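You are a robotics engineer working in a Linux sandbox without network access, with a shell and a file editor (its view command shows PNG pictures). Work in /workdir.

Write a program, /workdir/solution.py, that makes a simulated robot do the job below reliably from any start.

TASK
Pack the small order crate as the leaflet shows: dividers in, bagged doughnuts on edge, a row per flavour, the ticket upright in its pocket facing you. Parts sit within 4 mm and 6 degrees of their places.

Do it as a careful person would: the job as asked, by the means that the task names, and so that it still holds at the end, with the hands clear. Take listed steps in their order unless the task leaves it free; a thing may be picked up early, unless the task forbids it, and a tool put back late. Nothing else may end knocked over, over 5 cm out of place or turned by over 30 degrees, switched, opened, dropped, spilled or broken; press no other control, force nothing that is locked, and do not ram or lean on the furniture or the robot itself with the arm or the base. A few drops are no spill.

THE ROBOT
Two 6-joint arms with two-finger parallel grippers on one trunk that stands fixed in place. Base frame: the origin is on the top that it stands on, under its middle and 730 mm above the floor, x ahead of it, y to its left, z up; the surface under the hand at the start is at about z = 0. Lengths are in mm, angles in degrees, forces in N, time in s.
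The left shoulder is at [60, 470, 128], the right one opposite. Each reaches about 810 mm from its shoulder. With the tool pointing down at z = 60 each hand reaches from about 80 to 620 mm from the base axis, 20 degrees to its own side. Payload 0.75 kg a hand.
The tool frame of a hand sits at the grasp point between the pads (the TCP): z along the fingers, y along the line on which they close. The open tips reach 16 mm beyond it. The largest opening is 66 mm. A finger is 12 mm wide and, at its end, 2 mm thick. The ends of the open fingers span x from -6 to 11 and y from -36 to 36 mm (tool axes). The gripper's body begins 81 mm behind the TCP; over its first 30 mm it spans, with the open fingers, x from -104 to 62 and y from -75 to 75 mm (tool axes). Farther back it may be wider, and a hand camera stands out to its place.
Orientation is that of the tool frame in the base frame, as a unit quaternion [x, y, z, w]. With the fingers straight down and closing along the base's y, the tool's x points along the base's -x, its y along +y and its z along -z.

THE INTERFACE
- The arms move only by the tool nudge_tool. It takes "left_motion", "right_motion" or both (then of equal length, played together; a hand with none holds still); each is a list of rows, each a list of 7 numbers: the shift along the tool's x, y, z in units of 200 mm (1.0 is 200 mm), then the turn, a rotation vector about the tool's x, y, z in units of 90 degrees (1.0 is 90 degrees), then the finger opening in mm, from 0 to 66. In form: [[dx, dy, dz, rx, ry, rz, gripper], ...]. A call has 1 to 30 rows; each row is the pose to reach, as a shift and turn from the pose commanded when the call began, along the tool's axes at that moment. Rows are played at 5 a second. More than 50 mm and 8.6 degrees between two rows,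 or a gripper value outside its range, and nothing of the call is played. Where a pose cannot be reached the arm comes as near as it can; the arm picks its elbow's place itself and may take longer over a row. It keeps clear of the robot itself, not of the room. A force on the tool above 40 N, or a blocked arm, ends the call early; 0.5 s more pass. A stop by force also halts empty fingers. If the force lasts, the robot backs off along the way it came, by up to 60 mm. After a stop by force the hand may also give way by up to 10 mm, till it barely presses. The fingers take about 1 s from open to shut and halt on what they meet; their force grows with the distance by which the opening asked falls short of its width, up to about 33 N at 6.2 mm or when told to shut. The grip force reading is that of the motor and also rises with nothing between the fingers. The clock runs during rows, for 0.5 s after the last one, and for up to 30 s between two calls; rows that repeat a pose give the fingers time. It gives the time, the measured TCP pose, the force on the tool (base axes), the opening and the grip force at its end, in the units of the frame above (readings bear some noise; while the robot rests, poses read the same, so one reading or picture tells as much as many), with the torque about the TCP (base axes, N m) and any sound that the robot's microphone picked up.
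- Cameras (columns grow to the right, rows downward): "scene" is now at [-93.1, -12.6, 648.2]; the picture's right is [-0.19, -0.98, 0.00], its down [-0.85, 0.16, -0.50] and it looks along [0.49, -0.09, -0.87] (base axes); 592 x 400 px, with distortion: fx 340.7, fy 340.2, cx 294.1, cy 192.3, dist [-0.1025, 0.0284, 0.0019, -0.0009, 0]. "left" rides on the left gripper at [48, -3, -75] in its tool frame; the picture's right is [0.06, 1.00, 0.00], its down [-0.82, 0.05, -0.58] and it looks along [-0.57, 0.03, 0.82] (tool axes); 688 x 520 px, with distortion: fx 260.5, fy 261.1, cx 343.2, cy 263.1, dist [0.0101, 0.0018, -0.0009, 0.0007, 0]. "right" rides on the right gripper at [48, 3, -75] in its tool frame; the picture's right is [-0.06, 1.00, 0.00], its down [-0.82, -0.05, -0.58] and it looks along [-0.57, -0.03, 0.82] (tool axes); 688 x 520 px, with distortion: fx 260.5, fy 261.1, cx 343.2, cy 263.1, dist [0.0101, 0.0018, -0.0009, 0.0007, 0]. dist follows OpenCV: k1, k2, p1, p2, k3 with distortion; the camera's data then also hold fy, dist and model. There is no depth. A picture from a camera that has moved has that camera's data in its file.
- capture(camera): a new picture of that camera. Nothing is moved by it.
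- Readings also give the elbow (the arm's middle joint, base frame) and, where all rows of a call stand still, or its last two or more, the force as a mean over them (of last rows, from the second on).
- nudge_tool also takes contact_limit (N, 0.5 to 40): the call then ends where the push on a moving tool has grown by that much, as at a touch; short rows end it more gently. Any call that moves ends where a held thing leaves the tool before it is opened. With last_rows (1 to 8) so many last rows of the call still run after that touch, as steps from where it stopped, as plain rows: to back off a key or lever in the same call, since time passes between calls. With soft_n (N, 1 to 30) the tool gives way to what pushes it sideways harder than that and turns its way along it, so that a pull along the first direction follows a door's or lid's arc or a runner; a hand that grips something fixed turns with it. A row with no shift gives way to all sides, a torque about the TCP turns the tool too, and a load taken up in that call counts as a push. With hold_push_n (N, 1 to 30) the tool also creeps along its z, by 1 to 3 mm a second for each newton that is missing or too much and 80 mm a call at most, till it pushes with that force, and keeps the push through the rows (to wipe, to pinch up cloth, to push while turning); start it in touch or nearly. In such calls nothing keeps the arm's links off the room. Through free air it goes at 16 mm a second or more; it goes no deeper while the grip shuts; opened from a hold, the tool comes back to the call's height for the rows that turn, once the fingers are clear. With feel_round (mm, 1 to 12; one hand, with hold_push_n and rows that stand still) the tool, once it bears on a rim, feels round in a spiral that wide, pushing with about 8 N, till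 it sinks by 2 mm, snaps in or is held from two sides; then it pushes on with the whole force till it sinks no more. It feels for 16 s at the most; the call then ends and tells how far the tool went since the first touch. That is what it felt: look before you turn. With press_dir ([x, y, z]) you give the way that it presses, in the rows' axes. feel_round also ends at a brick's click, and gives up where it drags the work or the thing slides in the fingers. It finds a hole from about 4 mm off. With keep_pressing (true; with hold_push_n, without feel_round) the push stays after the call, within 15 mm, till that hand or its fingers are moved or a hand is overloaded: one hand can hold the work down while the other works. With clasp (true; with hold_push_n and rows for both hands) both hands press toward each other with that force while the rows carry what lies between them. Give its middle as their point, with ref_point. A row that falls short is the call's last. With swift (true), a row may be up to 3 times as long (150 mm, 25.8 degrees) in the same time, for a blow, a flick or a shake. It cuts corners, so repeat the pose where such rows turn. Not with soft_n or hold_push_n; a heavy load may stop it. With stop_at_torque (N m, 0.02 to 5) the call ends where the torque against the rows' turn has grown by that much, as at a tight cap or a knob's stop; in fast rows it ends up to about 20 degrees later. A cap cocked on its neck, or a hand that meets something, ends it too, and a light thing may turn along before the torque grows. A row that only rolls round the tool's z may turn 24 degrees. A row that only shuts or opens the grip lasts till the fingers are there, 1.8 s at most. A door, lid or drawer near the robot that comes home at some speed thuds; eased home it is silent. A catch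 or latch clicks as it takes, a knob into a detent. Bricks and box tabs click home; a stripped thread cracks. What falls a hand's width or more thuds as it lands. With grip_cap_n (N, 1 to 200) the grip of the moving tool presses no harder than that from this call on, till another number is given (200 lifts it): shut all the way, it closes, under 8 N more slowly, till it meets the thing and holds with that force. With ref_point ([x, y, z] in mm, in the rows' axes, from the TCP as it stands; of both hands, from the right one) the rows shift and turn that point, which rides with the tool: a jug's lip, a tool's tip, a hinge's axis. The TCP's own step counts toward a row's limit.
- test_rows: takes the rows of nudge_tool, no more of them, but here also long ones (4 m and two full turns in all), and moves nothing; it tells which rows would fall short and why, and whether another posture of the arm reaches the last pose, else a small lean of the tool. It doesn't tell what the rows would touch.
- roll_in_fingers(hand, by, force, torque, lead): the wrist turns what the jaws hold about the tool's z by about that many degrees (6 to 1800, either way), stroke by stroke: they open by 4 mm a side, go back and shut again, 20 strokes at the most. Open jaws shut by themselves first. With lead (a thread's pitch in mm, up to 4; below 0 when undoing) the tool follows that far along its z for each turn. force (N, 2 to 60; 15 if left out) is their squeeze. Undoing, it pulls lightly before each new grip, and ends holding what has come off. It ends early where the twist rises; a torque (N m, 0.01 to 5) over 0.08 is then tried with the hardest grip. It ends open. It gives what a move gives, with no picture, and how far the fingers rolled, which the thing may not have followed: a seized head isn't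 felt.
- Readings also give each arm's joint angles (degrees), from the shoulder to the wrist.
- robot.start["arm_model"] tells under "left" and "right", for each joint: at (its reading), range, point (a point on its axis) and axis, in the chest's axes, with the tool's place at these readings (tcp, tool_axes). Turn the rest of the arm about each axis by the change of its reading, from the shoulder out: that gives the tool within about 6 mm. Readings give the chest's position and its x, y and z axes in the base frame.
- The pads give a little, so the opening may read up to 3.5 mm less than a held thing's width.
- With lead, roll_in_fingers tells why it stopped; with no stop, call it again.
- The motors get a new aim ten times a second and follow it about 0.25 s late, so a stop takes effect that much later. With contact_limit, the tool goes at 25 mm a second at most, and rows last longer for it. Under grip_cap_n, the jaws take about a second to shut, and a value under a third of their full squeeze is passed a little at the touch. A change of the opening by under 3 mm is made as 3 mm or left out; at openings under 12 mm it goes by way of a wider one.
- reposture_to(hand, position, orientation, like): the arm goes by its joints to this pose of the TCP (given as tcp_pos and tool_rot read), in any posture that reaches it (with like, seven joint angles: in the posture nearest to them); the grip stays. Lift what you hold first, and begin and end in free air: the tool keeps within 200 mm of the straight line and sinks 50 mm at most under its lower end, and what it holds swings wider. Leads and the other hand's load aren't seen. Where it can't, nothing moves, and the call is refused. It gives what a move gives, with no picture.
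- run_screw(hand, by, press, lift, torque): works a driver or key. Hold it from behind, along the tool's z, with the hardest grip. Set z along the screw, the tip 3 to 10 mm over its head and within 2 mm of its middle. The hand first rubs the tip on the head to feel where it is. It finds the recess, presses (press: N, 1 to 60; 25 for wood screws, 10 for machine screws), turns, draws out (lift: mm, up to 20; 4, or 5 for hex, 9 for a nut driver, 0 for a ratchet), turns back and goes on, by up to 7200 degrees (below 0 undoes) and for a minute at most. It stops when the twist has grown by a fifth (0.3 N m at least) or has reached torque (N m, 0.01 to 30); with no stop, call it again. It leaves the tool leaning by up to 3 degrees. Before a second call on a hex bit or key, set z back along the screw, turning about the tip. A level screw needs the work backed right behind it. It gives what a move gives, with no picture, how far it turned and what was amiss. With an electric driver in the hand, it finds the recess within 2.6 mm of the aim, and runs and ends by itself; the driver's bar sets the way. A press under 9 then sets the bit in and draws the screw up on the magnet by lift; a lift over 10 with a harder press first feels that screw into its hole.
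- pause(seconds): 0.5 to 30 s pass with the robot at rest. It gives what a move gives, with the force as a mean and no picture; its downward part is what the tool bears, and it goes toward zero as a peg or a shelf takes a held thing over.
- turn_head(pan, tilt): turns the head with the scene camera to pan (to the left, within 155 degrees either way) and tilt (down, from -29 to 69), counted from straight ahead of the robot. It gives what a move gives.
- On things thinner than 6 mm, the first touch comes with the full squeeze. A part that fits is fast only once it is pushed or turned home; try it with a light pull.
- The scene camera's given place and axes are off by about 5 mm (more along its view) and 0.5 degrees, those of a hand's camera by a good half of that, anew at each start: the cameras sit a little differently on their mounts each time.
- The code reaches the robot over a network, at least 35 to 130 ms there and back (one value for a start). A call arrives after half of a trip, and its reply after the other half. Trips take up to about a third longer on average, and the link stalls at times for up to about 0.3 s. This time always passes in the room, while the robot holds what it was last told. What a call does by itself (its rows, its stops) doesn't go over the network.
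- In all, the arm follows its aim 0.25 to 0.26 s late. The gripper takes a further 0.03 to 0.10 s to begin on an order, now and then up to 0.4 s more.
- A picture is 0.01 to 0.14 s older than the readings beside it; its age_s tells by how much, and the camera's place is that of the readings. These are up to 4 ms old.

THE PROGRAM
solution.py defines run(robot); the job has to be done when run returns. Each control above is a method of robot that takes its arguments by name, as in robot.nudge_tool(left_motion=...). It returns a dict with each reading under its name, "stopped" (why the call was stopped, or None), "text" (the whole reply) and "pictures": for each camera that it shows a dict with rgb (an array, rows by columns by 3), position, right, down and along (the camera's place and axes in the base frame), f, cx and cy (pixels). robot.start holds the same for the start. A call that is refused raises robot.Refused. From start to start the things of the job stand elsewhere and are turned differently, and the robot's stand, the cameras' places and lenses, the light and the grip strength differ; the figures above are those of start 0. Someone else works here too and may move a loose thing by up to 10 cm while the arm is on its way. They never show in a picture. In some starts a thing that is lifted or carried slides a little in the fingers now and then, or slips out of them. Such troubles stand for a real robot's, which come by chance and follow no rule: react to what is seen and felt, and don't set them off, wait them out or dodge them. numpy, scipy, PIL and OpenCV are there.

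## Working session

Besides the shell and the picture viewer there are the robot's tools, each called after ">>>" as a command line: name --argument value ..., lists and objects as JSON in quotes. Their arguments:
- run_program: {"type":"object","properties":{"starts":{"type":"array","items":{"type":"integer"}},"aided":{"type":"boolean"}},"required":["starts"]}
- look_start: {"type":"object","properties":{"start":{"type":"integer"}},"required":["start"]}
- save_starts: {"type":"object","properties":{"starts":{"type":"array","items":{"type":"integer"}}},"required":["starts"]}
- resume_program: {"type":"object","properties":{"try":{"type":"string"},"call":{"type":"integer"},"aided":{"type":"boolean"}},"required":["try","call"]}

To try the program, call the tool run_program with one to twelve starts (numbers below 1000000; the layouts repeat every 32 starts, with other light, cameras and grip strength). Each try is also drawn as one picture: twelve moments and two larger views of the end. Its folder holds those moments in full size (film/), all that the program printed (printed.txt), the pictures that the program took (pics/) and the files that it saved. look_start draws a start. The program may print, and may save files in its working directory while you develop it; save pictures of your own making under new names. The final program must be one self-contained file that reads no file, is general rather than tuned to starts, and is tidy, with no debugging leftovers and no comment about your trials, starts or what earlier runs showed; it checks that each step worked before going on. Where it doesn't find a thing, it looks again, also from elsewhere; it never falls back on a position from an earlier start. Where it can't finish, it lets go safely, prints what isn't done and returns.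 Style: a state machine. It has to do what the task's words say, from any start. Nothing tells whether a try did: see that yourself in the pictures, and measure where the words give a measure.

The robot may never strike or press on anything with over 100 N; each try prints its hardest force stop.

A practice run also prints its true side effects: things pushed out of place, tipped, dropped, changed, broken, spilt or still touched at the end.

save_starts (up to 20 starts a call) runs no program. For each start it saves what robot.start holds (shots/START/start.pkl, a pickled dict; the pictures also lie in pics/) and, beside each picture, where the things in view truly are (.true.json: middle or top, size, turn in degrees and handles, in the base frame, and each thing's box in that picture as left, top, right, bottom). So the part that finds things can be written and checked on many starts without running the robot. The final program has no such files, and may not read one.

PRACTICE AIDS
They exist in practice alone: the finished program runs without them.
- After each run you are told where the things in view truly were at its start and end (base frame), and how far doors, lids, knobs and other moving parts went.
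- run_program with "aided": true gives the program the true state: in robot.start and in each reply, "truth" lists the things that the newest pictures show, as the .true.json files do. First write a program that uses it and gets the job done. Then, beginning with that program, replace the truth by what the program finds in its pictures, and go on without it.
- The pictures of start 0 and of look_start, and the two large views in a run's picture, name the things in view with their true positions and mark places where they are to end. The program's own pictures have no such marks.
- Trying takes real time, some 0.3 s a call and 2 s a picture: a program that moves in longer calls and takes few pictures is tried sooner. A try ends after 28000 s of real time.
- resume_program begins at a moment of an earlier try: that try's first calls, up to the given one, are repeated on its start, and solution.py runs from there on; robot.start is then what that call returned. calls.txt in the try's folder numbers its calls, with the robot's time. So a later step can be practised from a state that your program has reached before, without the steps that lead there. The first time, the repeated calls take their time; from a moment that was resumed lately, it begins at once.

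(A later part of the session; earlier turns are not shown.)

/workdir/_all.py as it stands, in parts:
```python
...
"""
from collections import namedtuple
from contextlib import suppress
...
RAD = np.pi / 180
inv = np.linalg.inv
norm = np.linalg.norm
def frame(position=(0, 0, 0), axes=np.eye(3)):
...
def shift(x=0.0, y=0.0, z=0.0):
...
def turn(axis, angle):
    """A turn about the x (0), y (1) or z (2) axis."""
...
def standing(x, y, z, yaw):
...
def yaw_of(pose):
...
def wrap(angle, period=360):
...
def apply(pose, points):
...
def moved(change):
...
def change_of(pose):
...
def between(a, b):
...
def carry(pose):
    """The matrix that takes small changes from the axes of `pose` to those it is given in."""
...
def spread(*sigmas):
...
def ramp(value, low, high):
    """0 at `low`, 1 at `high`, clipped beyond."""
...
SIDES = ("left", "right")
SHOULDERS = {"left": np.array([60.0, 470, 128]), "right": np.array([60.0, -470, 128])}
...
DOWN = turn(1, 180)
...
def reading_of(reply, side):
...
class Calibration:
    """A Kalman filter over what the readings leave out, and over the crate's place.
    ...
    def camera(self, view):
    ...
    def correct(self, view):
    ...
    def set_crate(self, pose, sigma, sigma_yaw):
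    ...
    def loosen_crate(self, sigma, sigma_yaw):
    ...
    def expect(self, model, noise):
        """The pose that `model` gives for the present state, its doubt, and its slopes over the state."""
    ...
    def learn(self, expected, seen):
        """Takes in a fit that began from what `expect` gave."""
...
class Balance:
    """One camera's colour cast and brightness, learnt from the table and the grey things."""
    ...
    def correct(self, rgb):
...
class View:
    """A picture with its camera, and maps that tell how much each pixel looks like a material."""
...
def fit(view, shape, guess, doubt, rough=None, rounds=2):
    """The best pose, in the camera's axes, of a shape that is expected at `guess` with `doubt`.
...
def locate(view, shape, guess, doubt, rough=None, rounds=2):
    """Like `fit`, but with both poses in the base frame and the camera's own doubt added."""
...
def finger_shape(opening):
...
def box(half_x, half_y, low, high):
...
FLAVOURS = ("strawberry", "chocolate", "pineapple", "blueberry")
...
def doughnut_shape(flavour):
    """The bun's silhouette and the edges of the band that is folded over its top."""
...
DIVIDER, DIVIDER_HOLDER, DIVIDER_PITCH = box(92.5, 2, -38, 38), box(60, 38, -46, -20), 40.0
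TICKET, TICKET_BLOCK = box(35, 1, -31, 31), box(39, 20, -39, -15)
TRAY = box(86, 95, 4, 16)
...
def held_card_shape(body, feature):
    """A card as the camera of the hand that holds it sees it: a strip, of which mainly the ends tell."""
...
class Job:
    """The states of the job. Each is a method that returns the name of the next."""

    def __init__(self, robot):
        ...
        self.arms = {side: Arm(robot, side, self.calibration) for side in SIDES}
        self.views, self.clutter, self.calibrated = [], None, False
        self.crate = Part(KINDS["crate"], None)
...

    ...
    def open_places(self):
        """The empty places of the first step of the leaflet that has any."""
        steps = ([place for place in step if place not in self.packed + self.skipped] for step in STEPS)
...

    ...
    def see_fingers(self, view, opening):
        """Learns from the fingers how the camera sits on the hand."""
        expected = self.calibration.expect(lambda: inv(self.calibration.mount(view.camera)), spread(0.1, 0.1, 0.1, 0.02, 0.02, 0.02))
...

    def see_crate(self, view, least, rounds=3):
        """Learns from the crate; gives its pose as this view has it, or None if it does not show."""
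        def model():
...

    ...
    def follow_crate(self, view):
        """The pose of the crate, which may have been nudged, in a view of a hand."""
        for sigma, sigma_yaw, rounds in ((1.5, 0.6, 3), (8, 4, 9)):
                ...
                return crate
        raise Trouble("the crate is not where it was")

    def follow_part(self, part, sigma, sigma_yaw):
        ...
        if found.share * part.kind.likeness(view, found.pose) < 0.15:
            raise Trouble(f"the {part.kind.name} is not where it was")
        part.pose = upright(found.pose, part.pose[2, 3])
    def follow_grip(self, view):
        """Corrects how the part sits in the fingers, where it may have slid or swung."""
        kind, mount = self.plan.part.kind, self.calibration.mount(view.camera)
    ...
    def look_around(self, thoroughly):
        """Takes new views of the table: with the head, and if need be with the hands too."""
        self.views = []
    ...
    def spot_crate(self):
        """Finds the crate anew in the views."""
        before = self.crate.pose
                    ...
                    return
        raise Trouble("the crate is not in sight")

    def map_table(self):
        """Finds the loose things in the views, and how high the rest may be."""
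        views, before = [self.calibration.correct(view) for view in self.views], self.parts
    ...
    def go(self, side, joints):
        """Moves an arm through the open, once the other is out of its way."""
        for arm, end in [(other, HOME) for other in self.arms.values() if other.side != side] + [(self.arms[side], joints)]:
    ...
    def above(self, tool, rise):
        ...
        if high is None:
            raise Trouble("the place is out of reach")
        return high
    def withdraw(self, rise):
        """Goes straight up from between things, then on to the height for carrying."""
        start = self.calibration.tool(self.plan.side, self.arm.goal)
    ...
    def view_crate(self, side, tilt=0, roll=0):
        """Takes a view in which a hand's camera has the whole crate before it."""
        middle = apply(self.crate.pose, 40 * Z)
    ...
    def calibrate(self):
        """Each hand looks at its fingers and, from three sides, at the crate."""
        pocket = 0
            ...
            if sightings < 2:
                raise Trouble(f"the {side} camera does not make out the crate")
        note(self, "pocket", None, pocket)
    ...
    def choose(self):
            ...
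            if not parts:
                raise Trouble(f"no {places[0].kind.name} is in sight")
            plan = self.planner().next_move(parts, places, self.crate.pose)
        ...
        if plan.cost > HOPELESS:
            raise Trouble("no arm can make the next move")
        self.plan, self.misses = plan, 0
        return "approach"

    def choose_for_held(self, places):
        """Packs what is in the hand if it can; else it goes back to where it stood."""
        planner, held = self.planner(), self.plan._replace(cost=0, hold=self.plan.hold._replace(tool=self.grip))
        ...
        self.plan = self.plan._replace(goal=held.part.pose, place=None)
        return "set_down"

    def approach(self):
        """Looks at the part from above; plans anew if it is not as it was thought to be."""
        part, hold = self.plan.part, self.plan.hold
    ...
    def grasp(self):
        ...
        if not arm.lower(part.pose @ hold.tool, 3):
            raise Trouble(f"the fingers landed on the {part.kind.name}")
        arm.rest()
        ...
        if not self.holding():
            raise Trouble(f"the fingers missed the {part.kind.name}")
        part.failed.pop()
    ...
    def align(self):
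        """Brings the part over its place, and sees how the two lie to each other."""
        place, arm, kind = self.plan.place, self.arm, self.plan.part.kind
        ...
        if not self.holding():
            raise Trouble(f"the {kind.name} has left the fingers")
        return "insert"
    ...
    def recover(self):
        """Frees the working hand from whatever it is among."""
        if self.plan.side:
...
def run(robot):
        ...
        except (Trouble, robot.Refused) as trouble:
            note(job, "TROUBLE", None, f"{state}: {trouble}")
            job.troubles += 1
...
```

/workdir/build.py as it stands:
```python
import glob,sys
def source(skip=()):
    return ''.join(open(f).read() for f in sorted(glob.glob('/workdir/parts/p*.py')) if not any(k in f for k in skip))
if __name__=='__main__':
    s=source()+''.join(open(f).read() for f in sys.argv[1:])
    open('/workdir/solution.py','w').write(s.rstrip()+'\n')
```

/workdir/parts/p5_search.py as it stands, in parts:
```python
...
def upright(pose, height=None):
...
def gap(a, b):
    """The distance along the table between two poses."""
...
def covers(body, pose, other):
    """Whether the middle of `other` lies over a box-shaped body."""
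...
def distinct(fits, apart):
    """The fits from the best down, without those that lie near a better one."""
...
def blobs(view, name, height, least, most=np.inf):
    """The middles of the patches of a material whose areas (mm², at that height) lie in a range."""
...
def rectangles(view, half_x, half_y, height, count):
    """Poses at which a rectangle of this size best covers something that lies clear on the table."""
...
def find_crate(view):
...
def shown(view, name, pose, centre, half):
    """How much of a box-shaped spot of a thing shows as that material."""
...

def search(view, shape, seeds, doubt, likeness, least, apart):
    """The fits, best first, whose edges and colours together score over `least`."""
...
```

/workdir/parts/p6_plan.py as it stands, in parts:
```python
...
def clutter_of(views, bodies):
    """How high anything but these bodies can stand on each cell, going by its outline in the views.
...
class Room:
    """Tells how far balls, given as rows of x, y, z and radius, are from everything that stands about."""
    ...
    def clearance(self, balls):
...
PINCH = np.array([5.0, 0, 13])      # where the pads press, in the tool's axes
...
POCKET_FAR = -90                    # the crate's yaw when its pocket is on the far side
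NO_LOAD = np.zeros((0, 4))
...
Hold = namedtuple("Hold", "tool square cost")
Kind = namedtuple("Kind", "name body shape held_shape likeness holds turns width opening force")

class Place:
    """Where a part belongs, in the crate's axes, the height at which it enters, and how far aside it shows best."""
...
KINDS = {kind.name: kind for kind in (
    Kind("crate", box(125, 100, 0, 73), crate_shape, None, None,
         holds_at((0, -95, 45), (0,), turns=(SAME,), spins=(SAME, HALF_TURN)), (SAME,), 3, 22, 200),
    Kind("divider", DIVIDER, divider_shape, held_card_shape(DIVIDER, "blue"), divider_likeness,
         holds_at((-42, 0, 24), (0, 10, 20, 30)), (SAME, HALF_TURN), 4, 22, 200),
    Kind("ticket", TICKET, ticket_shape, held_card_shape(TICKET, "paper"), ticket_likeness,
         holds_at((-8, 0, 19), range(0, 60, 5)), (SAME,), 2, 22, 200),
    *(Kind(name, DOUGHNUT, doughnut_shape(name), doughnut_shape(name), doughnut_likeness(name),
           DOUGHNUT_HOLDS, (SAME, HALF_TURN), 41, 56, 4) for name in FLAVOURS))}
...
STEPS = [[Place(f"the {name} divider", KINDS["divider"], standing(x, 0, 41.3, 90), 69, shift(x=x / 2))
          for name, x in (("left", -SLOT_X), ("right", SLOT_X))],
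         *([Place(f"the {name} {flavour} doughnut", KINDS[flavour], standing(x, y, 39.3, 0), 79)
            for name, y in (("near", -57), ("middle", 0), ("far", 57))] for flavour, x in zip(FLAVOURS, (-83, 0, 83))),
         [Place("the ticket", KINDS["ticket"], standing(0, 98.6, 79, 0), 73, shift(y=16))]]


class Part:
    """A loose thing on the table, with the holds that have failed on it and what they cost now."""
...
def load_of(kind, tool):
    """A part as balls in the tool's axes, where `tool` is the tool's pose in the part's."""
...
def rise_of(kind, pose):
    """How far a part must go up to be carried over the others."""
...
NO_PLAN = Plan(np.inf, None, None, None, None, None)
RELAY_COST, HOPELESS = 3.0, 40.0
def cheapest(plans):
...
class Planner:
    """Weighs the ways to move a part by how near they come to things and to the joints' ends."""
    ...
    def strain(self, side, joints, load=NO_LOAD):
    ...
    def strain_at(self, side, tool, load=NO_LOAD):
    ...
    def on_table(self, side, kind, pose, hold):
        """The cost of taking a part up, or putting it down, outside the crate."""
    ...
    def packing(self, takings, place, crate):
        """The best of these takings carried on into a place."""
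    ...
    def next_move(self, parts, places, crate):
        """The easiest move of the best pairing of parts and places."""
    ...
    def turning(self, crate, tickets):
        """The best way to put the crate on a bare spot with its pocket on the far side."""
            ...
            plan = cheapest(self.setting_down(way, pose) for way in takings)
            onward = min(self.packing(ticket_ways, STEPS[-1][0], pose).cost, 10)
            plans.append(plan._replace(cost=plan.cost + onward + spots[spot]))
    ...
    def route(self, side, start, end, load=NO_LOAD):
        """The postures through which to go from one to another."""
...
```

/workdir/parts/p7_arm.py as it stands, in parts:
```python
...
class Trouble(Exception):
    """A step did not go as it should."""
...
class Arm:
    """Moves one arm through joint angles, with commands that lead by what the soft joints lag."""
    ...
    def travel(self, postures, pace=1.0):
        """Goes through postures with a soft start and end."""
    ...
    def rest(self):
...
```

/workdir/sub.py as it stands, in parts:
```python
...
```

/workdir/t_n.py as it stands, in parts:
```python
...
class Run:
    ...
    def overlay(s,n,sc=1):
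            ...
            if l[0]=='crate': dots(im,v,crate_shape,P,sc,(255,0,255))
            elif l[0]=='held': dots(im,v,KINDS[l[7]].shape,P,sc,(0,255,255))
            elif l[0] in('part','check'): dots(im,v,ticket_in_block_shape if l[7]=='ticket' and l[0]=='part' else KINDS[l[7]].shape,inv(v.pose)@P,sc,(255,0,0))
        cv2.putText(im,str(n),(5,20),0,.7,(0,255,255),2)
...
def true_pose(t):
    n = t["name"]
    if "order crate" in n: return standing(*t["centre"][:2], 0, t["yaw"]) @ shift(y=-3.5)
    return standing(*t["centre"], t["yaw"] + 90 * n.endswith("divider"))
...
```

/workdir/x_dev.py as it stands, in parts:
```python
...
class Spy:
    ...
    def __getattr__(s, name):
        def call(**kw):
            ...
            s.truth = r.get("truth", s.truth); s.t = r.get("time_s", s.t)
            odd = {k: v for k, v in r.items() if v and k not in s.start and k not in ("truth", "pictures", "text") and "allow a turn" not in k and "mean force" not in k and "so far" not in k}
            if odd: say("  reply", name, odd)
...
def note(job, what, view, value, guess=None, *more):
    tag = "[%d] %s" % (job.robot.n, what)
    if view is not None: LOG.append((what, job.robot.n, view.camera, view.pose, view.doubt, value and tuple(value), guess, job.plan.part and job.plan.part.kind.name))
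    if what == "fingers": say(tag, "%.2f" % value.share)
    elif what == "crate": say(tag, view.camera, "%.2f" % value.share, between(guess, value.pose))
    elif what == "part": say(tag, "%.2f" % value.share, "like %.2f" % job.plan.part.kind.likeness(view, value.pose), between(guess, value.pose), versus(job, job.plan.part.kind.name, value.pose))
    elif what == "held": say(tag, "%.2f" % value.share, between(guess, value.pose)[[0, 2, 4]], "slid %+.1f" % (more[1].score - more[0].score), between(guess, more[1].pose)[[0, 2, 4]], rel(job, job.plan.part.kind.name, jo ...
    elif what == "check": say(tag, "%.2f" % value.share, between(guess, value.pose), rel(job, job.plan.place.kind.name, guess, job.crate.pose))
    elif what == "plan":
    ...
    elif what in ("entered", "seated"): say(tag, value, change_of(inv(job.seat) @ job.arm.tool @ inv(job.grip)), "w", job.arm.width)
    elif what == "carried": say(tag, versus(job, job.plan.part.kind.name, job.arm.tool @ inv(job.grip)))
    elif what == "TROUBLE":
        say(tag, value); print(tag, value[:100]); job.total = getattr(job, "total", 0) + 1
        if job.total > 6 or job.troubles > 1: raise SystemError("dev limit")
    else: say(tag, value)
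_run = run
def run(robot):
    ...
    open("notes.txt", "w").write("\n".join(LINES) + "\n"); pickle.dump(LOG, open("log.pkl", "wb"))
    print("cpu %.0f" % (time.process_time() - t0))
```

```bash
cd /workdir && export OMP_NUM_THREADS=1 OPENBLAS_NUM_THREADS=1 && cat > t_seat.py <<'E'
from t_n import *
import re
for run in sys.argv[1:]:
    R=Run(run);N=open(R.dir+'/notes.txt').read().split('\n')
    seated=[int(l[1:l.index(']')]) for l in N if 'seated True' in l];checks=[int(l[1:l.index(']')]) for l in N if '] check' in l]
    for a,b in zip(seated,checks):
        l=R.notes(b,'check')[0];name=l[7]
        if name not in FLAVOURS: continue
        row=[]
        for n in (a-3,a-2,a,a+1,a+2,a+3,b):
            T=R.truth(n);C=true_pose([t for t in T if 'order crate' in t['name']][0])
            D=min([true_pose(t) for t in T if name in t['name']],key=lambda P:gap(P,l[6]))
            p=(inv(C)@D)[:3,3];row.append('(%4.1f %4.1f %3.0f)'%(p[0]-83*round(p[0]/83),p[1]-57*round(p[1]/57),p[2]))
        print(a,name[:5],round(p[1]/57),*row)
E
python t_seat.py 012_start2 013_start3
```

```text
99 straw -1 (-2.0 -1.5 120) (-2.0 -0.5 105) (-3.0 -0.5  40) (-3.0 -0.5  40) (-2.0 -0.5  40) (-2.0 -0.5  40) (-2.0 -0.5  40)
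123 straw 0 ( 2.0 -9.5 136) (-2.0 -1.5 122) (-3.0 -2.5  40) (-3.0 -3.5  40) (-3.0 -3.5  40) (-3.0 -3.5  40) (-3.0 -3.5  40)
147 straw 1 ( 5.0 -9.5 134) (-1.0 -1.5 123) (-1.0 -2.5  40) (-1.0 -2.5  40) (-1.0 -2.5  40) (-1.0 -2.5  40) (-1.0 -2.5  40)
176 choco 1 (-1.0 -0.5 123) ( 0.0 -1.5 104) (-2.0 -0.5  40) (-2.0 -0.5  40) (-2.0 -0.5  40) (-2.0 -0.5  40) (-2.0 -0.5  40)
202 choco -1 ( 3.0 -0.5 122) ( 1.0 -1.5 108) ( 2.0 -0.5  41) ( 2.0 -0.5  41) ( 2.0  0.5  40) ( 2.0  0.5  40) ( 2.0  0.5  40)
225 choco 0 ( 1.0 -6.5 133) (-2.0 -0.5 119) (-2.0 -1.5  40) (-2.0 -0.5  40) (-2.0 -0.5  40) (-2.0 -0.5  40) (-2.0 -0.5  40)
249 pinea 0 ( 6.0  4.5 135) ( 0.0 -0.5 121) (-1.0  0.5  40) (-1.0  1.5  40) (-1.0  1.5  40) (-1.0  1.5  40) (-1.0  1.5  40)
276 pinea 1 ( 0.0  0.5 121) (-1.0 -0.5 107) (-2.0  0.5  40) (-1.0  0.5  41) (-1.0  0.5  40) (-1.0  0.5  40) (-1.0  0.5  40)
301 pinea -1 ( 0.0 -1.5 119) ( 0.0 -2.5 107) ( 0.0 -0.5  40) (-1.0 -0.5  40) (-1.0 -0.5  40) (-1.0 -0.5  40) (-1.0 -0.5  40)
113 straw 1 ( 5.0  6.5 138) ( 1.0  0.5 121) (-0.0  0.5  40) (-0.0 -0.5  40) (-0.0 -0.5  40) (-0.0 -0.5  40) (-0.0 -0.5  40)
139 straw -1 ( 2.0 -7.5 134) (-1.0  2.5 122) (-0.0  2.5  40) (-0.0  1.5  41) (-0.0  2.5  40) (-0.0  2.5  40) (-0.0  2.5  40)
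161 straw 0 ( 4.0 -8.5 133) ( 1.0  1.5 121) ( 2.0  2.5  40) ( 1.0  1.5  40) (-0.0  1.5  40) (-0.0  1.5  40) (-0.0  1.5  40)
451 choco -1 ( 5.0  3.5 135) (-0.0  0.5 122) (-0.0  0.5  40) (-0.0  0.5  40) (-0.0  0.5  40) (-0.0  0.5  40) (-0.0  0.5  40)
474 choco 0 (-1.0 -3.5 135) (-1.0  1.5 121) (-2.0  2.5  41) (-2.0  1.5  41) (-2.0  1.5  40) (-2.0  1.5  40) (-2.0  1.5  40)
501 choco 1 ( 4.0  3.5 135) ( 0.0  0.5 123) ( 0.0  0.5  40) ( 0.0  0.5  40) ( 1.0 -0.5  40) ( 1.0 -0.5  40) ( 1.0 -0.5  40)
524 pinea -1 ( 3.0  5.5 136) (-0.0  0.5 122) (-0.0  0.5  40) (-0.0  0.5  40) (-0.0  0.5  40) (-0.0  0.5  40) (-0.0  0.5  40)
548 pinea 0 ( 4.0  4.5 135) (-1.0 -0.5 121) ( 0.0 -0.5  40) ( 0.0 -0.5  40) ( 0.0 -0.5  40) ( 0.0 -0.5  40) ( 0.0 -0.5  40)
572 pinea 1 ( 6.0  4.5 134) ( 1.0 -0.5 121) ( 1.0 -0.5  40) ( 1.0 -0.5  40) ( 1.0 -1.5  40) ( 1.0 -1.5  40) ( 1.0 -1.5  40)
```

```bash
cd /workdir && export OMP_NUM_THREADS=1 OPENBLAS_NUM_THREADS=1 && cp -r parts /tmp/parts_bak1 && python - <<'E'
from sub import sub
s=open('parts/p5_search.py').read()
a=s.index('def search(');
s=s[:a]+'''def recognise(view, look, guess, doubt, rounds):
    """A fit of an upright thing, scored from 0 to 1 by its edges and its colours together."""
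    found = locate(view, look.shape, guess, doubt, rounds=rounds)
    return found._replace(pose=upright(found.pose, guess[2, 3]), score=found.share * look.likeness(view, found.pose))


def search(view, look, seeds, doubt, least, apart):
    """The fits, best first, that score over `least`."""
    fits = [found for found in distinct([recognise(view, look, seed, doubt, 0) for seed in seeds], apart) if found.score > least / 3]
    fits += [recognise(view, look, found.pose, doubt, 2) for found in fits[:5]]
    return [found for found in distinct(fits, apart) if found.score > least]


def seeds_at(middles, height, step):
    return [standing(x, y, height, yaw) for x, y, _ in middles for yaw in range(0, 180, step)]


def tray_likeness(view, pose):
    around = sorted(shown(view, "table", pose, 115 * way, 70 * abs(way[[1, 0, 2]]) + 5 * abs(way)) for way in (X, -X, Y, -Y))
    return (1 - shown(view, "table", pose, 10 * Z, (75, 85, 0))) * ramp(around[1], 0.05, 0.3)


def doughnut_likeness(flavour):
    def likeness(view, pose):
        shoulders = sorted(shown(view, "bun", pose, (x, 0, 18), (4, 7, 0)) for x in (-22, 22))
        return np.sqrt(shown(view, flavour, pose, 34 * Z, (7, 7, 0)) * np.dot(shoulders, (0.3, 0.7)))
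    return likeness


def divider_offsets(count):
    return DIVIDER_PITCH * (np.arange(count) - (count - 1) / 2)


def divider_likeness(count):
    return lambda view, pose: min(shown(view, "blue", pose, (0, offset, 15), (80, 0, 18)) for offset in divider_offsets(count))


def ticket_likeness(view, pose):
    return np.prod([1 - shown(view, name, pose, 24 * Z, (25, 0, 4)) for name in ("coloured", "table")])


def ticket_in_block_likeness(view, pose):
    side = np.sign(apply(inv(pose), view.pose[:3, 3])[1])
    no_divider = ramp(shown(view, "blue", pose, 10 * Z, (50, 30, 20)), 0.04, 0.01)
    return np.sqrt(ticket_likeness(view, pose) * no_divider * shown(view, "wood", pose, (0, 14 * side, -17), (34, 3, 0)))


Look = namedtuple("Look", "shape likeness")
LOOKS = {"tray": Look(tray_shape, tray_likeness),
         "divider": Look(divider_shape, divider_likeness(1)),
         "divider pair": Look(divider_pair_shape, divider_likeness(2)),
         "ticket": Look(ticket_shape, ticket_likeness),
         "ticket in block": Look(ticket_in_block_shape, ticket_in_block_likeness),
         **{flavour: Look(doughnut_shape(flavour), doughnut_likeness(flavour)) for flavour in FLAVOURS}}


def find_trays(view, crate):
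    seeds = [seed for seed in rectangles(view, 86, 95, 10, 20) if 170 < gap(seed, crate) < 450]
    return search(view, LOOKS["tray"], seeds, on_table(14, 6), 0.35, 160)


def find_doughnuts(view, flavour):
    middles = blobs(view, flavour, 68, 90, 3000)[:14] + blobs(view, flavour, 50, 300, 3000)[:8]
    return search(view, LOOKS[flavour], seeds_at(middles, 37, 30), on_table(11, 15, 2), 0.25, 35)


def find_dividers(view, count):
    """The fits of a group of one or two dividers that stand side by side."""
    seeds = seeds_at(blobs(view, "blue", 55, 100)[:5], 46, 15)
    return search(view, LOOKS["divider pair" if count == 2 else "divider"], seeds, on_table(22, 10), 0.15, 60)


def find_tickets(view):
    seeds = seeds_at(blobs(view, "wood", 12, 500, 9000)[:10], 39, 30)
    return search(view, LOOKS["ticket in block"], seeds, on_table(15, 15), 0.3, 50)


'''
open('parts/p5_search.py','w').write(s)
sub('p6',('"name body shape held_shape likeness holds turns width opening force"','"name body loose_look packed_look held_shape holds turns width opening force"'),
('''box(125, 100, 0, 73), crate_shape, None, None,''','''box(125, 100, 0, 73), None, None, None,'''),
('''DIVIDER, divider_shape, held_card_shape(DIVIDER, "blue"), divider_likeness,''','''DIVIDER, LOOKS["divider"], LOOKS["divider"], held_card_shape(DIVIDER, "blue"),'''),
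('''TICKET, ticket_shape, held_card_shape(TICKET, "paper"), ticket_likeness,''','''TICKET, LOOKS["ticket in block"], LOOKS["ticket"], held_card_shape(TICKET, "paper"),'''),
('''DOUGHNUT, doughnut_shape(name), doughnut_shape(name), doughnut_likeness(name),''','''DOUGHNUT, LOOKS[name], LOOKS[name], LOOKS[name].shape,'''),
('''         [Place("the ticket", KINDS["ticket"], standing(0, 98.6, 79, 0), 73, shift(y=16))]]
''','''         [Place("the ticket", KINDS["ticket"], standing(0, 98.6, 79, 0), 73, shift(y=16))]]
PLACES = [place for step in STEPS for place in step]
'''),
('STEPS[-1][0], pose)','PLACES[-1], pose)'))
sub('p1',('from collections import namedtuple','from collections import Counter, namedtuple'))
E
cat > parts/p8_job.py <<'E'
# ---------------------------------------------------------------------------- the job

HOME = np.array([0.0, -20, 95, 0, 75, 0])
TUCKED = np.array([-10.0, 90, 0, 100])
HEAD_TURNS = (((0, 60), (42, 58), (-42, 58)), ((15, 50), (70, 62), (-70, 62), (-15, 68)))
DITHER = ((0, 0), (0, 1.2), (0, -1.2), (1.2, 0), (-1.2, 0), (0, 2.4), (0, -2.4))
PATIENCE = 8        # troubles in a row before the job is given up
MOST_PLANS = 70
MOST_SEATINGS = 3   # of one place


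class Job:
    """The states of the job. Each is a method that returns the name of the next."""

    def __init__(self, robot):
        self.robot = robot
        self.balances = {camera: Balance() for camera in ("scene", *SIDES)}
        first = {side: View(side, robot.start["pictures"][side], self.balances[side]) for side in SIDES}
        self.calibration = Calibration({side: inv(reading_of(robot.start, side)) @ first[side].stated for side in SIDES})
        self.arms = {side: Arm(robot, side, self.calibration) for side in SIDES}
        self.views, self.clutter, self.calibrated = [], None, False
        self.crate = Part(KINDS["crate"], None)
        self.parts, self.trays, self.holders = [], [], {}
        self.packed, self.seatings = [], Counter()
        self.plan, self.grip, self.seat = NO_PLAN, None, None
        self.plans = self.troubles = self.misses = 0

    # ------------------------------------------------------------------ what is known

    @property
    def arm(self):
        return self.arms[self.plan.side]

    @property
    def load(self):
        return NO_LOAD if self.grip is None else load_of(self.plan.part.kind, self.grip)

    def bodies(self, without=None):
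        loose = [(part.kind.body, part.pose) for part in [self.crate] + self.parts if part is not without and part.pose is not None]
        packed = [(place.kind.body, self.crate.pose @ place.pose) for place in self.packed]
        return loose + packed + [(TRAY, tray) for tray in self.trays] + list(self.holders.values())

    def planner(self, without=None):
        if without is None and self.grip is not None:
            without = self.plan.part
        return Planner(self.calibration, Room(self.clutter, self.bodies(without)))

    def open_places(self):
        """The empty places of the first step of the leaflet that has any."""
        steps = ([place for place in step if place not in self.packed] for step in STEPS)
        return next((places for places in steps if places), [])

    def wanted(self, name):
        return sum(place.kind.name == name for place in PLACES if place not in self.packed)

    def holding(self):
        kind = self.plan.part.kind
        return kind.width / 2 - 0.7 < self.arm.width < kind.width + 6

    def distrust_hold(self, cost):
        self.plan.part.failed.append((self.plan.side, self.plan.hold, cost))

    # ------------------------------------------------------------------ seeing

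    def look(self, camera):
        picture = self.robot.capture(camera=camera)["pictures"][camera]
        return self.calibration.correct(View(camera, picture, self.balances[camera]))

    def see_fingers(self, view, opening):
        """Learns from the fingers how the camera sits on the hand."""
        expected = self.calibration.expect(lambda: inv(self.calibration.mount(view.camera)), spread(0.1, 0.1, 0.1, 0.02, 0.02, 0.02))
        found = fit(view, finger_shape(opening), *expected[:2])
        note(self, "fingers", view, found)
        if found.share > 0.4:
            self.calibration.learn(expected, found)

    def see_crate(self, view, least, rounds=3):
        """Learns from the crate; gives its pose as this view has it, or None if it does not show."""
        def model():
            return inv(self.calibration.camera(view)) @ self.calibration.crate()

        lever = carry(inv(model()))
        expected = self.calibration.expect(model, lever @ Calibration.UNMODELLED @ lever.T)
        found = fit(view, crate_shape, *expected[:2], crate_outline, rounds)
        note(self, "crate", view, found, expected[0])
        if found.share < least:
            return None
        self.calibration.learn(expected, found)
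        self.crate.pose = self.calibration.crate()
        return self.calibration.correct(view).pose @ found.pose

    def follow_crate(self, view, least=0.45):
        """The pose of the crate, which may have been nudged, in a view of a hand."""
        for sigma, sigma_yaw, rounds, share in ((1.5, 0.6, 3, 0.55), (8, 4, 9, least)):
            self.calibration.loosen_crate(sigma, sigma_yaw)
            crate = self.see_crate(view, share, rounds)
            if crate is not None:
                return crate
        raise Trouble("the crate is not where it was")

    def follow_part(self, part, sigma, sigma_yaw):
        """Corrects, with the working hand's camera, the pose of a loose part."""
        view = self.look(self.plan.side)
        if part is self.crate:
            self.follow_crate(view, 0.33)
            return
        found = recognise(view, part.kind.loose_look, part.pose, on_table(sigma, sigma_yaw), 3)
        note(self, "part", view, found, part.pose)
        if found.score < 0.15:
            raise Trouble(f"the {part.kind.name} is not where it was")
        part.pose = found.pose

    def follow_grip(self, view):
        """Corrects how the part sits in the fingers, where it may have slid or swung."""
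        kind, mount = self.plan.part.kind, self.calibration.mount(view.camera)
        guess, lever = inv(self.grip @ mount), carry(self.grip @ frame(PINCH))
        still, slid = (fit(view, kind.held_shape, guess, lever @ spread(along, 0.2, down, 0.3, swing, 0.3) @ lever.T, rounds=3)
                       for along, down, swing in ((0.7, 0.7, 0.4), (4, 6, 7)))
        moved_by = norm(apply(inv(guess) @ slid.pose, kind.body) - kind.body, axis=1).mean()
        found = slid if slid.score > still.score + 5 and moved_by > 1.5 + kind.width / 14 else still
        note(self, "held", view, found, guess, still, slid)
        if found.share > 0.2:
            self.grip = inv(mount @ found.pose)

    def verify(self, view, places, slack):
        """Counts a part as loose again if it does not sit in its place."""
        crate = self.follow_crate(view)
        for place in places:
            found = recognise(view, place.kind.packed_look, crate @ place.pose, on_table(3, 4), 3)
            miss = between(crate @ place.pose, found.pose)
            note(self, "check", view, found, crate @ place.pose, place)
            if place.kind.name in FLAVOURS and self.seatings[place] < MOST_SEATINGS:
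                if found.score < 0.08:
                    self.packed.remove(place)
                    raise Trouble(f"{place.name} is not in its place")
                if norm(miss[:2]) > slack or abs(miss[5]) > 5:
                    self.packed.remove(place)
                    self.parts.append(Part(place.kind, found.pose))

    def look_around(self, thoroughly):
        """Takes new views of the table: with the head, and if need be with the hands too."""
        self.views = []
        for pan, tilt in HEAD_TURNS[0] + HEAD_TURNS[1] * thoroughly:
            self.robot.turn_head(pan=pan, tilt=tilt)
            self.views.append(self.look("scene"))
        if self.clutter is None:
            self.clutter = clutter_of(self.views, [])
        for side, waist, roll in product(SIDES * thoroughly, (0, 45, 90), (0, 160)):
            joints = np.r_[waist * -np.sign(SHOULDERS[side][1]), TUCKED, roll]
            if self.grip is None and self.planner().strain(side, joints) < 3:
                self.go(side, joints)
                self.views.append(self.look(side))

    def spot_crate(self):
        """Finds the crate anew in the views."""
        before = self.crate.pose
        for view in self.views:
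            pose = find_crate(view)
            if pose is not None:
                flipped = before is not None and abs(wrap(yaw_of(pose) - yaw_of(before))) > 90
                self.calibration.set_crate(pose @ turn(2, 180 * flipped), 12, 1.5)
                if self.see_crate(view, 0.25) is not None:
                    return
        raise Trouble("the crate is not in sight")

    def spot(self, count, apart, avoid, finder, *arguments):
        """The poses, `apart` from each other and from those to `avoid`, of what a finder finds in the views.

        The head's views come first; those of the hands only make up the count.
        """
        poses = []
        for from_head in (True, False):
            if from_head or len(poses) < count:
                fits = [found for view in self.views if (view.camera == "scene") == from_head for found in finder(view, *arguments)]
                poses += [found.pose for found in distinct(fits, apart) if all(gap(found.pose, other) > apart for other in poses + avoid)]
        return poses

    def map_table(self):
        """Finds the loose things in the views, and how high the rest may be."""
        self.views = [self.calibration.correct(view) for view in self.views]
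        before, self.parts = self.parts, []
        packed = [self.crate.pose @ place.pose for place in self.packed]
        self.trays = self.spot(0, 160, [], find_trays, self.crate.pose)
        for flavour in FLAVOURS:
            for pose in self.spot(self.wanted(flavour), 35, packed, find_doughnuts, flavour):
                raised = covers(self.crate.kind.body, self.crate.pose, pose) or any(covers(TRAY, tray, pose) for tray in self.trays)
                self.parts.append(Part(KINDS[flavour], upright(pose, 36 + TRAY[0, 2] * raised)))
        count = self.wanted("divider")
        for pose in self.spot(1, 100, [self.crate.pose], find_dividers, count)[:1] if count else []:
            self.parts += [Part(KINDS["divider"], pose @ shift(y=offset)) for offset in divider_offsets(count)]
            if count == 2:
                self.holders["divider"] = DIVIDER_HOLDER, pose
        for pose in self.spot(1, 42, [pose for _, pose in self.bodies() if pose[2, 3] > 0 and pose is not self.holders.get("ticket", (0, 0))[1]], find_tickets)[:1] if self.wanted("ticket") else []:
            self.parts.append(Part(KINDS["ticket"], pose @ turn(2, 180 * (yaw_of(pose) > 0))))
            self.holders["ticket"] = TICKET_BLOCK, pose
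        for part in self.parts:
            part.failed = [way for old in before if old.kind is part.kind and gap(old.pose, part.pose) < 18 for way in old.failed]
        self.clutter = clutter_of(self.views, self.bodies())
        note(self, "map", None, None)

    # ------------------------------------------------------------------ moving

    def go(self, side, joints):
        """Moves an arm through the open, once the other is out of its way."""
        for arm, end in [(other, HOME) for other in self.arms.values() if other.side != side] + [(self.arms[side], joints)]:
            if abs(arm.goal - end).max() > 0.5:
                arm.travel(self.planner().route(arm.side, arm.goal, end, self.load if arm.side == self.plan.side else NO_LOAD))

    def go_to(self, side, tool):
        self.go(side, self.calibration.joints(side, tool))

    def above(self, tool, rise):
        high = self.planner().above(self.plan.side, tool, rise, self.load)[1]
        if high is None:
            raise Trouble("the place is out of reach")
        return high

    def withdraw(self, rise):
        """Goes straight up from between things, then on to the height for carrying."""
        start = self.calibration.tool(self.plan.side, self.arm.goal)
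        self.arm.glide(shift(z=35) @ start, 5, free=False)
        self.arm.glide(self.above(start, rise), 12)

    def view_crate(self, side, tilt=0, roll=0):
        """Takes a view in which a hand's camera has the whole crate before it."""
        middle = apply(self.crate.pose, 40 * Z)
        way, planner = middle - SHOULDERS[side], self.planner()
        base = frame(middle) @ turn(2, np.arctan2(way[1], way[0]) / RAD) @ turn(0, tilt)
        poses = [(lean, base @ turn(1, -lean) @ DOWN @ turn(2, roll) @ shift(25, 0, -190)) for lean in range(-10, 65, 5)]
        self.go_to(side, min(poses, key=lambda pair: (pair[0] / 30) ** 2 + planner.strain_at(side, pair[1]))[1])
        return self.look(side)

    def nearest_first(self):
        return sorted(SIDES, key=lambda side: gap(frame(SHOULDERS[side]), self.crate.pose))

    # ------------------------------------------------------------------ the states

    def start(self):
        for arm in self.arms.values():
            arm.travel([np.r_[arm.goal[0], TUCKED, arm.goal[5]], HOME])
        return "survey"

    def survey(self):
        if self.clutter is not None:
            self.go(SIDES[0], HOME)
        self.look_around(thoroughly=self.troubles > 1)
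        self.spot_crate()
        if not self.calibrated:
            self.clutter = clutter_of(self.views, self.bodies())
            return "calibrate"
        if self.grip is None:
            self.map_table()
        return "choose"

    def calibrate(self):
        """Each hand looks at its fingers and, from three sides, at the crate."""
        pocket = 0
        for side in self.nearest_first():
            sightings = 0
            for tilt, roll, opening in ((0, 0, 66), (14, 50, 41), (-14, -50, 54), (10, -25, 66), (-10, 25, 48)):
                if sightings < 3:
                    self.arms[side].opening = opening
                    view = self.view_crate(side, tilt, roll)
                    self.see_fingers(view, self.arms[side].width)
                    self.views.append(view)
                    crate = self.see_crate(view, 0.55, 9)
                    if crate is not None:
                        sightings += 1
                        pocket += sum(sign * shown(view, "blue", crate, (0, sign * 101, 71), (30, 1.5, 1)) for sign in (1, -1))
            if sightings < 2:
                raise Trouble(f"the {side} camera does not make out the crate")
        note(self, "pocket", None, pocket)
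        self.calibration.state[Calibration.CRATE][2] += 180 * (pocket < 0)
        self.crate.pose, self.calibrated = self.calibration.crate(), True
        self.map_table()
        return "choose"

    def choose(self):
        places = self.open_places()
        self.plans += 1
        if not places:
            return "inspect"
        if self.plans > MOST_PLANS:
            return "give_up"
        if self.grip is not None:
            return self.choose_for_held(places)
        if not self.packed and abs(wrap(yaw_of(self.crate.pose) - POCKET_FAR)) > 15:
            tickets = [part for part in self.parts if part.kind.name == "ticket"]
            plan = self.planner(self.crate).turning(self.crate, tickets)
        else:
            parts = [part for part in self.parts if part.kind is places[0].kind]
            if not parts:
                raise Trouble(f"no {places[0].kind.name} is in sight")
            plan = self.planner().next_move(parts, places, self.crate.pose)
        note(self, "plan", None, plan)
        if plan.cost > HOPELESS:
            raise Trouble("no arm can make the next move")
        self.plan, self.misses = plan, 0
        return "approach"

    def choose_for_held(self, places):
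        """Packs what is in the hand if it can; else it goes back to where it stood."""
        planner, held = self.planner(), self.plan._replace(cost=0, hold=self.plan.hold._replace(tool=self.grip))
        plan = cheapest(planner.packing([held], place, self.crate.pose) for place in places if place.kind is held.part.kind)
        if plan.cost < HOPELESS and held.hold.square and self.misses < len(DITHER):
            self.plan = plan._replace(hold=self.plan.hold)
            return "align"
        self.distrust_hold(4)
        self.plan = self.plan._replace(goal=held.part.pose, place=None)
        return "set_down"

    def approach(self):
        """Looks at the part from above; plans anew if it is not as it was thought to be."""
        part, hold = self.plan.part, self.plan.hold
        before = part.pose
        self.arm.opening = part.kind.opening
        self.go_to(self.plan.side, self.above(part.pose @ hold.tool @ shift(z=-50), rise_of(part.kind, part.pose) - 40))
        self.follow_part(part, 7, 10)
        if gap(before, part.pose) > 20 or abs(between(before, part.pose)[5]) > 12:
            return "choose"
        if not self.arm.allows([shift(z=height) @ part.pose @ hold.tool for height in (50, 25, -2)]):
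            self.distrust_hold(HOPELESS)
            return "choose"
        return "grasp"

    def grasp(self):
        part, hold, arm = self.plan.part, self.plan.hold, self.arm
        tips = apply(part.pose @ hold.tool, [(PINCH[0], side * (part.kind.opening / 2 + 6), -4) for side in (-1, 1)])
        if self.planner(part).room.clearance(np.c_[tips, (6, 6)]) < 6:
            arm.opening = min(part.kind.opening, part.kind.width + 8)
        arm.glide(shift(z=25) @ part.pose @ hold.tool @ shift(z=-25), 12)
        self.follow_part(part, 2, 3)
        self.distrust_hold(4)
        arm.settle(shift(z=30 + 10 * (part is self.crate)) @ part.pose @ hold.tool)
        if not arm.lower(part.pose @ hold.tool, 3):
            raise Trouble(f"the fingers landed on the {part.kind.name}")
        arm.rest()
        arm.grip(0, part.kind.force)
        note(self, "grasp", None, arm.width)
        if not self.holding():
            raise Trouble(f"the fingers missed the {part.kind.name}")
        part.failed.pop()
        self.grip = hold.tool @ moved(between(part.pose @ hold.tool, arm.tool) * ([1, 0, 1, 0, 1, 0] if hold.square else 1))
        self.withdraw(rise_of(part.kind, part.pose))
        return "align" if self.plan.place else "set_down"

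    def set_down(self):
        part, goal, arm = self.plan.part, self.plan.goal, self.arm
        self.go_to(arm.side, self.above(goal @ self.grip, rise_of(part.kind, goal)))
        if part is not self.crate and self.plan.hold.square:
            self.follow_grip(self.look(arm.side))
        note(self, "carried", None, None)
        arm.glide(shift(z=25) @ goal @ self.grip, 10)
        if not arm.lower(shift(z=-1) @ goal @ self.grip, 4):
            arm.lower(goal @ self.grip, 12)
        arm.rest()
        part.pose = upright(arm.tool @ inv(self.grip), goal[2, 3])
        arm.grip(part.kind.opening)
        self.grip = None
        self.withdraw(rise_of(part.kind, goal))
        if part is self.crate:
            self.calibration.set_crate(part.pose, 5, 3)
            self.follow_crate(self.view_crate(arm.side))
        return "choose"

    def align(self):
        """Brings the part over its place, and sees how the two lie to each other."""
        place, arm, kind = self.plan.place, self.arm, self.plan.part.kind
        seat = min((place.pose @ side for side in kind.turns), key=lambda pose: abs(between(self.plan.goal, self.crate.pose @ pose)[5]))
        self.go_to(arm.side, shift(z=rise_of(kind, seat)) @ self.crate.pose @ place.aside @ seat @ self.grip)
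        view = self.look(arm.side)
        self.seat = self.follow_crate(view) @ seat
        self.follow_grip(view)
        if not self.holding():
            raise Trouble(f"the {kind.name} has left the fingers")
        if not arm.allows([self.seat @ shift(z=height) @ self.grip for height in (50, 25, -2)]):
            self.distrust_hold(HOPELESS)
            self.misses = len(DITHER)
            return "choose"
        return "insert"

    def insert(self):
        place, arm, kind = self.plan.place, self.arm, self.plan.part.kind
        depth = place.mouth - place.pose[2, 3] - kind.body[:, 2].min()
        seat = self.seat @ shift(*DITHER[self.misses])

        def tool(height):
            return seat @ shift(z=height) @ self.grip

        for _ in range(3):
            arm.settle(tool(depth + 7))
            miss = change_of(inv(seat @ shift(z=depth + 7)) @ arm.tool @ inv(self.grip))
            if abs(miss[1]) < 0.7 and abs(miss[0]) < 1.5:
                break
        note(self, "hover", None, miss)
        entered = arm.lower(tool(depth - 7), 3.5)
        note(self, "entered", None, entered)
        seated = entered and (arm.lower(tool(0), 1.5) or arm.tool[2, 3] - tool(0)[2, 3] < 4)
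        note(self, "seated", None, seated)
        arm.rest()
        if not self.holding():
            raise Trouble(f"the {kind.name} has left the fingers")
        if not seated:
            arm.glide(tool(depth + 20), 5, free=False)
            self.misses += 1
            return "align" if self.misses < len(DITHER) else "choose"
        arm.grip(max(kind.width + 6, 14))
        self.parts.remove(self.plan.part)
        self.packed.append(place)
        self.seatings[place] += 1
        self.grip = None
        self.withdraw(75)
        return "check"

    def check(self):
        self.verify(self.look(self.plan.side), [self.plan.place], 3.0)
        self.troubles = 0
        return "choose"

    def inspect(self):
        """Looks the whole crate over once more."""
        self.verify(self.view_crate(self.nearest_first()[0]), PLACES, 4.5)
        return "choose" if self.open_places() else "finish"

    def recover(self):
        """Frees the working hand from whatever it is among."""
        if self.plan.side:
            arm = self.arm
            arm.rest()
            if self.grip is not None and not self.holding():
                self.grip = None
            if self.grip is None and arm.opening == 0:
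                arm.grip(self.plan.part.kind.opening)
            if arm.tool[2, 3] < 150:
                self.withdraw(max(170 - arm.tool[2, 3], 40))
        return "survey" if self.troubles <= PATIENCE else "give_up"

    def give_up(self):
        """Puts back what is in the hand."""
        if self.grip is not None:
            self.plan = self.plan._replace(goal=self.plan.part.pose, place=None)
            self.set_down()
        return "finish"

    def finish(self):
        if self.clutter is not None:
            self.go(SIDES[0], HOME)
        return "report"

    def report(self):
        missing = [place.name for place in PLACES if place not in self.packed]
        print(f"Not done: {', '.join(missing)}." if missing else "The crate is packed.")


def run(robot):
    job, state = Job(robot), "start"
    while state:
        try:
            state = getattr(job, state)()
        except (Trouble, robot.Refused) as trouble:
            note(job, "TROUBLE", None, f"{state}: {trouble}")
            job.troubles += 1
            state = "recover" if job.troubles <= PATIENCE + 3 else "report"
E
python - <<'E'
from sub import sub
sub('p8',('''        for pose in self.spot(1, 42, [pose for _, pose in self.bodies() if pose[2, 3] > 0 and pose is not self.holders.get("ticket", (0, 0))[1]], find_tickets)[:1] if self.wanted("ticket") else []:
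''','''        others = packed + [part.pose for part in self.parts] + [pose for name, (_, pose) in self.holders.items() if name != "ticket"]
        for pose in self.spot(1, 42, others, find_tickets)[:1] if self.wanted("ticket") else []:
'''),
('''        if not arm.lower(shift(z=-1) @ goal @ self.grip, 4):
            arm.lower(goal @ self.grip, 12)
''','''        arm.lower(shift(z=-1) @ goal @ self.grip, 4)
'''))
sub('/workdir/x_dev.py',
('''"like %.2f" % job.plan.part.kind.likeness(view, value.pose)''','''"score %.2f" % value.score'''),
('''say(tag, "%.2f" % value.share, between(guess, value.pose), rel(job, job.plan.place.kind.name, guess, job.crate.pose))''','''say(tag, more[0].name, "%.2f score %.2f" % (value.share, value.score), between(guess, value.pose)[[0, 1, 5]], rel(job, more[0].kind.name, guess, job.crate.pose))'''),
('''job.plan.part and job.plan.part.kind.name))''','''more[0].kind.name if what == "check" else job.plan.part and job.plan.part.kind.name))'''),
('''    elif what == "carried"''','''    elif what == "map": say(tag, "trays", [t[:2, 3] for t in job.trays], *("\\n      %s %s %s" % (p.kind.name, p.pose[:2, 3], versus(job, p.kind.name, p.pose)) for p in job.parts))
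    elif what == "carried"'''),
('job.total > 6 or job.troubles > 1','job.total > 7 or job.troubles > 3'),
('''    print("cpu''','''    if spy.truth: print(verdict(spy.truth))
    print("cpu'''),
('''_run = run''','''def verdict(truth):
    C = [true_pose(t) for t in truth if "order crate" in t["name"]]
    if not C: return "no crate"
    out = []
    for place in PLACES:
        T = [t for t in truth if place.kind.name + " doughnut" in t["name"] or t["name"].endswith(place.kind.name)]
        if not T: out.append("-"); continue
        t = min(T, key=lambda t: gap(true_pose(t), C[0] @ place.pose)); d = inv(C[0] @ place.pose) @ true_pose(t)
        out.append("%.1f/%.0f" % (norm(d[:3, 3]), max(abs(wrap(yaw_of(d), 360 if place.kind.name == "ticket" else 180)), t["tilt"])))
    return " ".join(out)
_run = run'''))
sub('/workdir/t_n.py',('''KINDS[l[7]].shape,P,sc''','''KINDS[l[7]].held_shape,P,sc'''),('''ticket_in_block_shape if l[7]=='ticket' and l[0]=='part' else KINDS[l[7]].shape''','''(KINDS[l[7]].loose_look if l[0]=='part' else KINDS[l[7]].packed_look).shape'''))
E
python - <<'E'
from t_rep import *
t=time.time();job=mapped('013_start0');print(time.time()-t)
for p in job.parts: print(p.kind.name,p.pose[:3,3],round(yaw_of(p.pose)))
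print([t[:2,3] for t in job.trays],job.holders.keys())
E
python build.py x_dev.py
```

```text
25.8203284740448
strawberry [ 348.6  -288.58   40.  ] 89
strawberry [187.04  -5.68  36.  ] 158
strawberry [172.58 273.67  36.  ] 32
chocolate [466.03 126.64  36.  ] 46
chocolate [ 315.12 -585.42   36.  ] 144
chocolate [389.02 136.13  40.  ] 94
pineapple [ 163.95 -144.46   36.  ] 27
pineapple [ 117.11 -336.46   36.  ] 117
pineapple [448.69 341.    36.  ] 0
blueberry [329.86 138.58  40.  ] 91
blueberry [ 406.18 -370.45   40.  ] 93
divider [ 314.82 -457.78   46.  ] 170
divider [ 307.88 -497.17   46.  ] 170
ticket [229.62 374.34  39.  ] -112
[array([331.86, 178.4 ]), array([ 350.21, -327.26])] dict_keys(['divider', 'ticket'])
```

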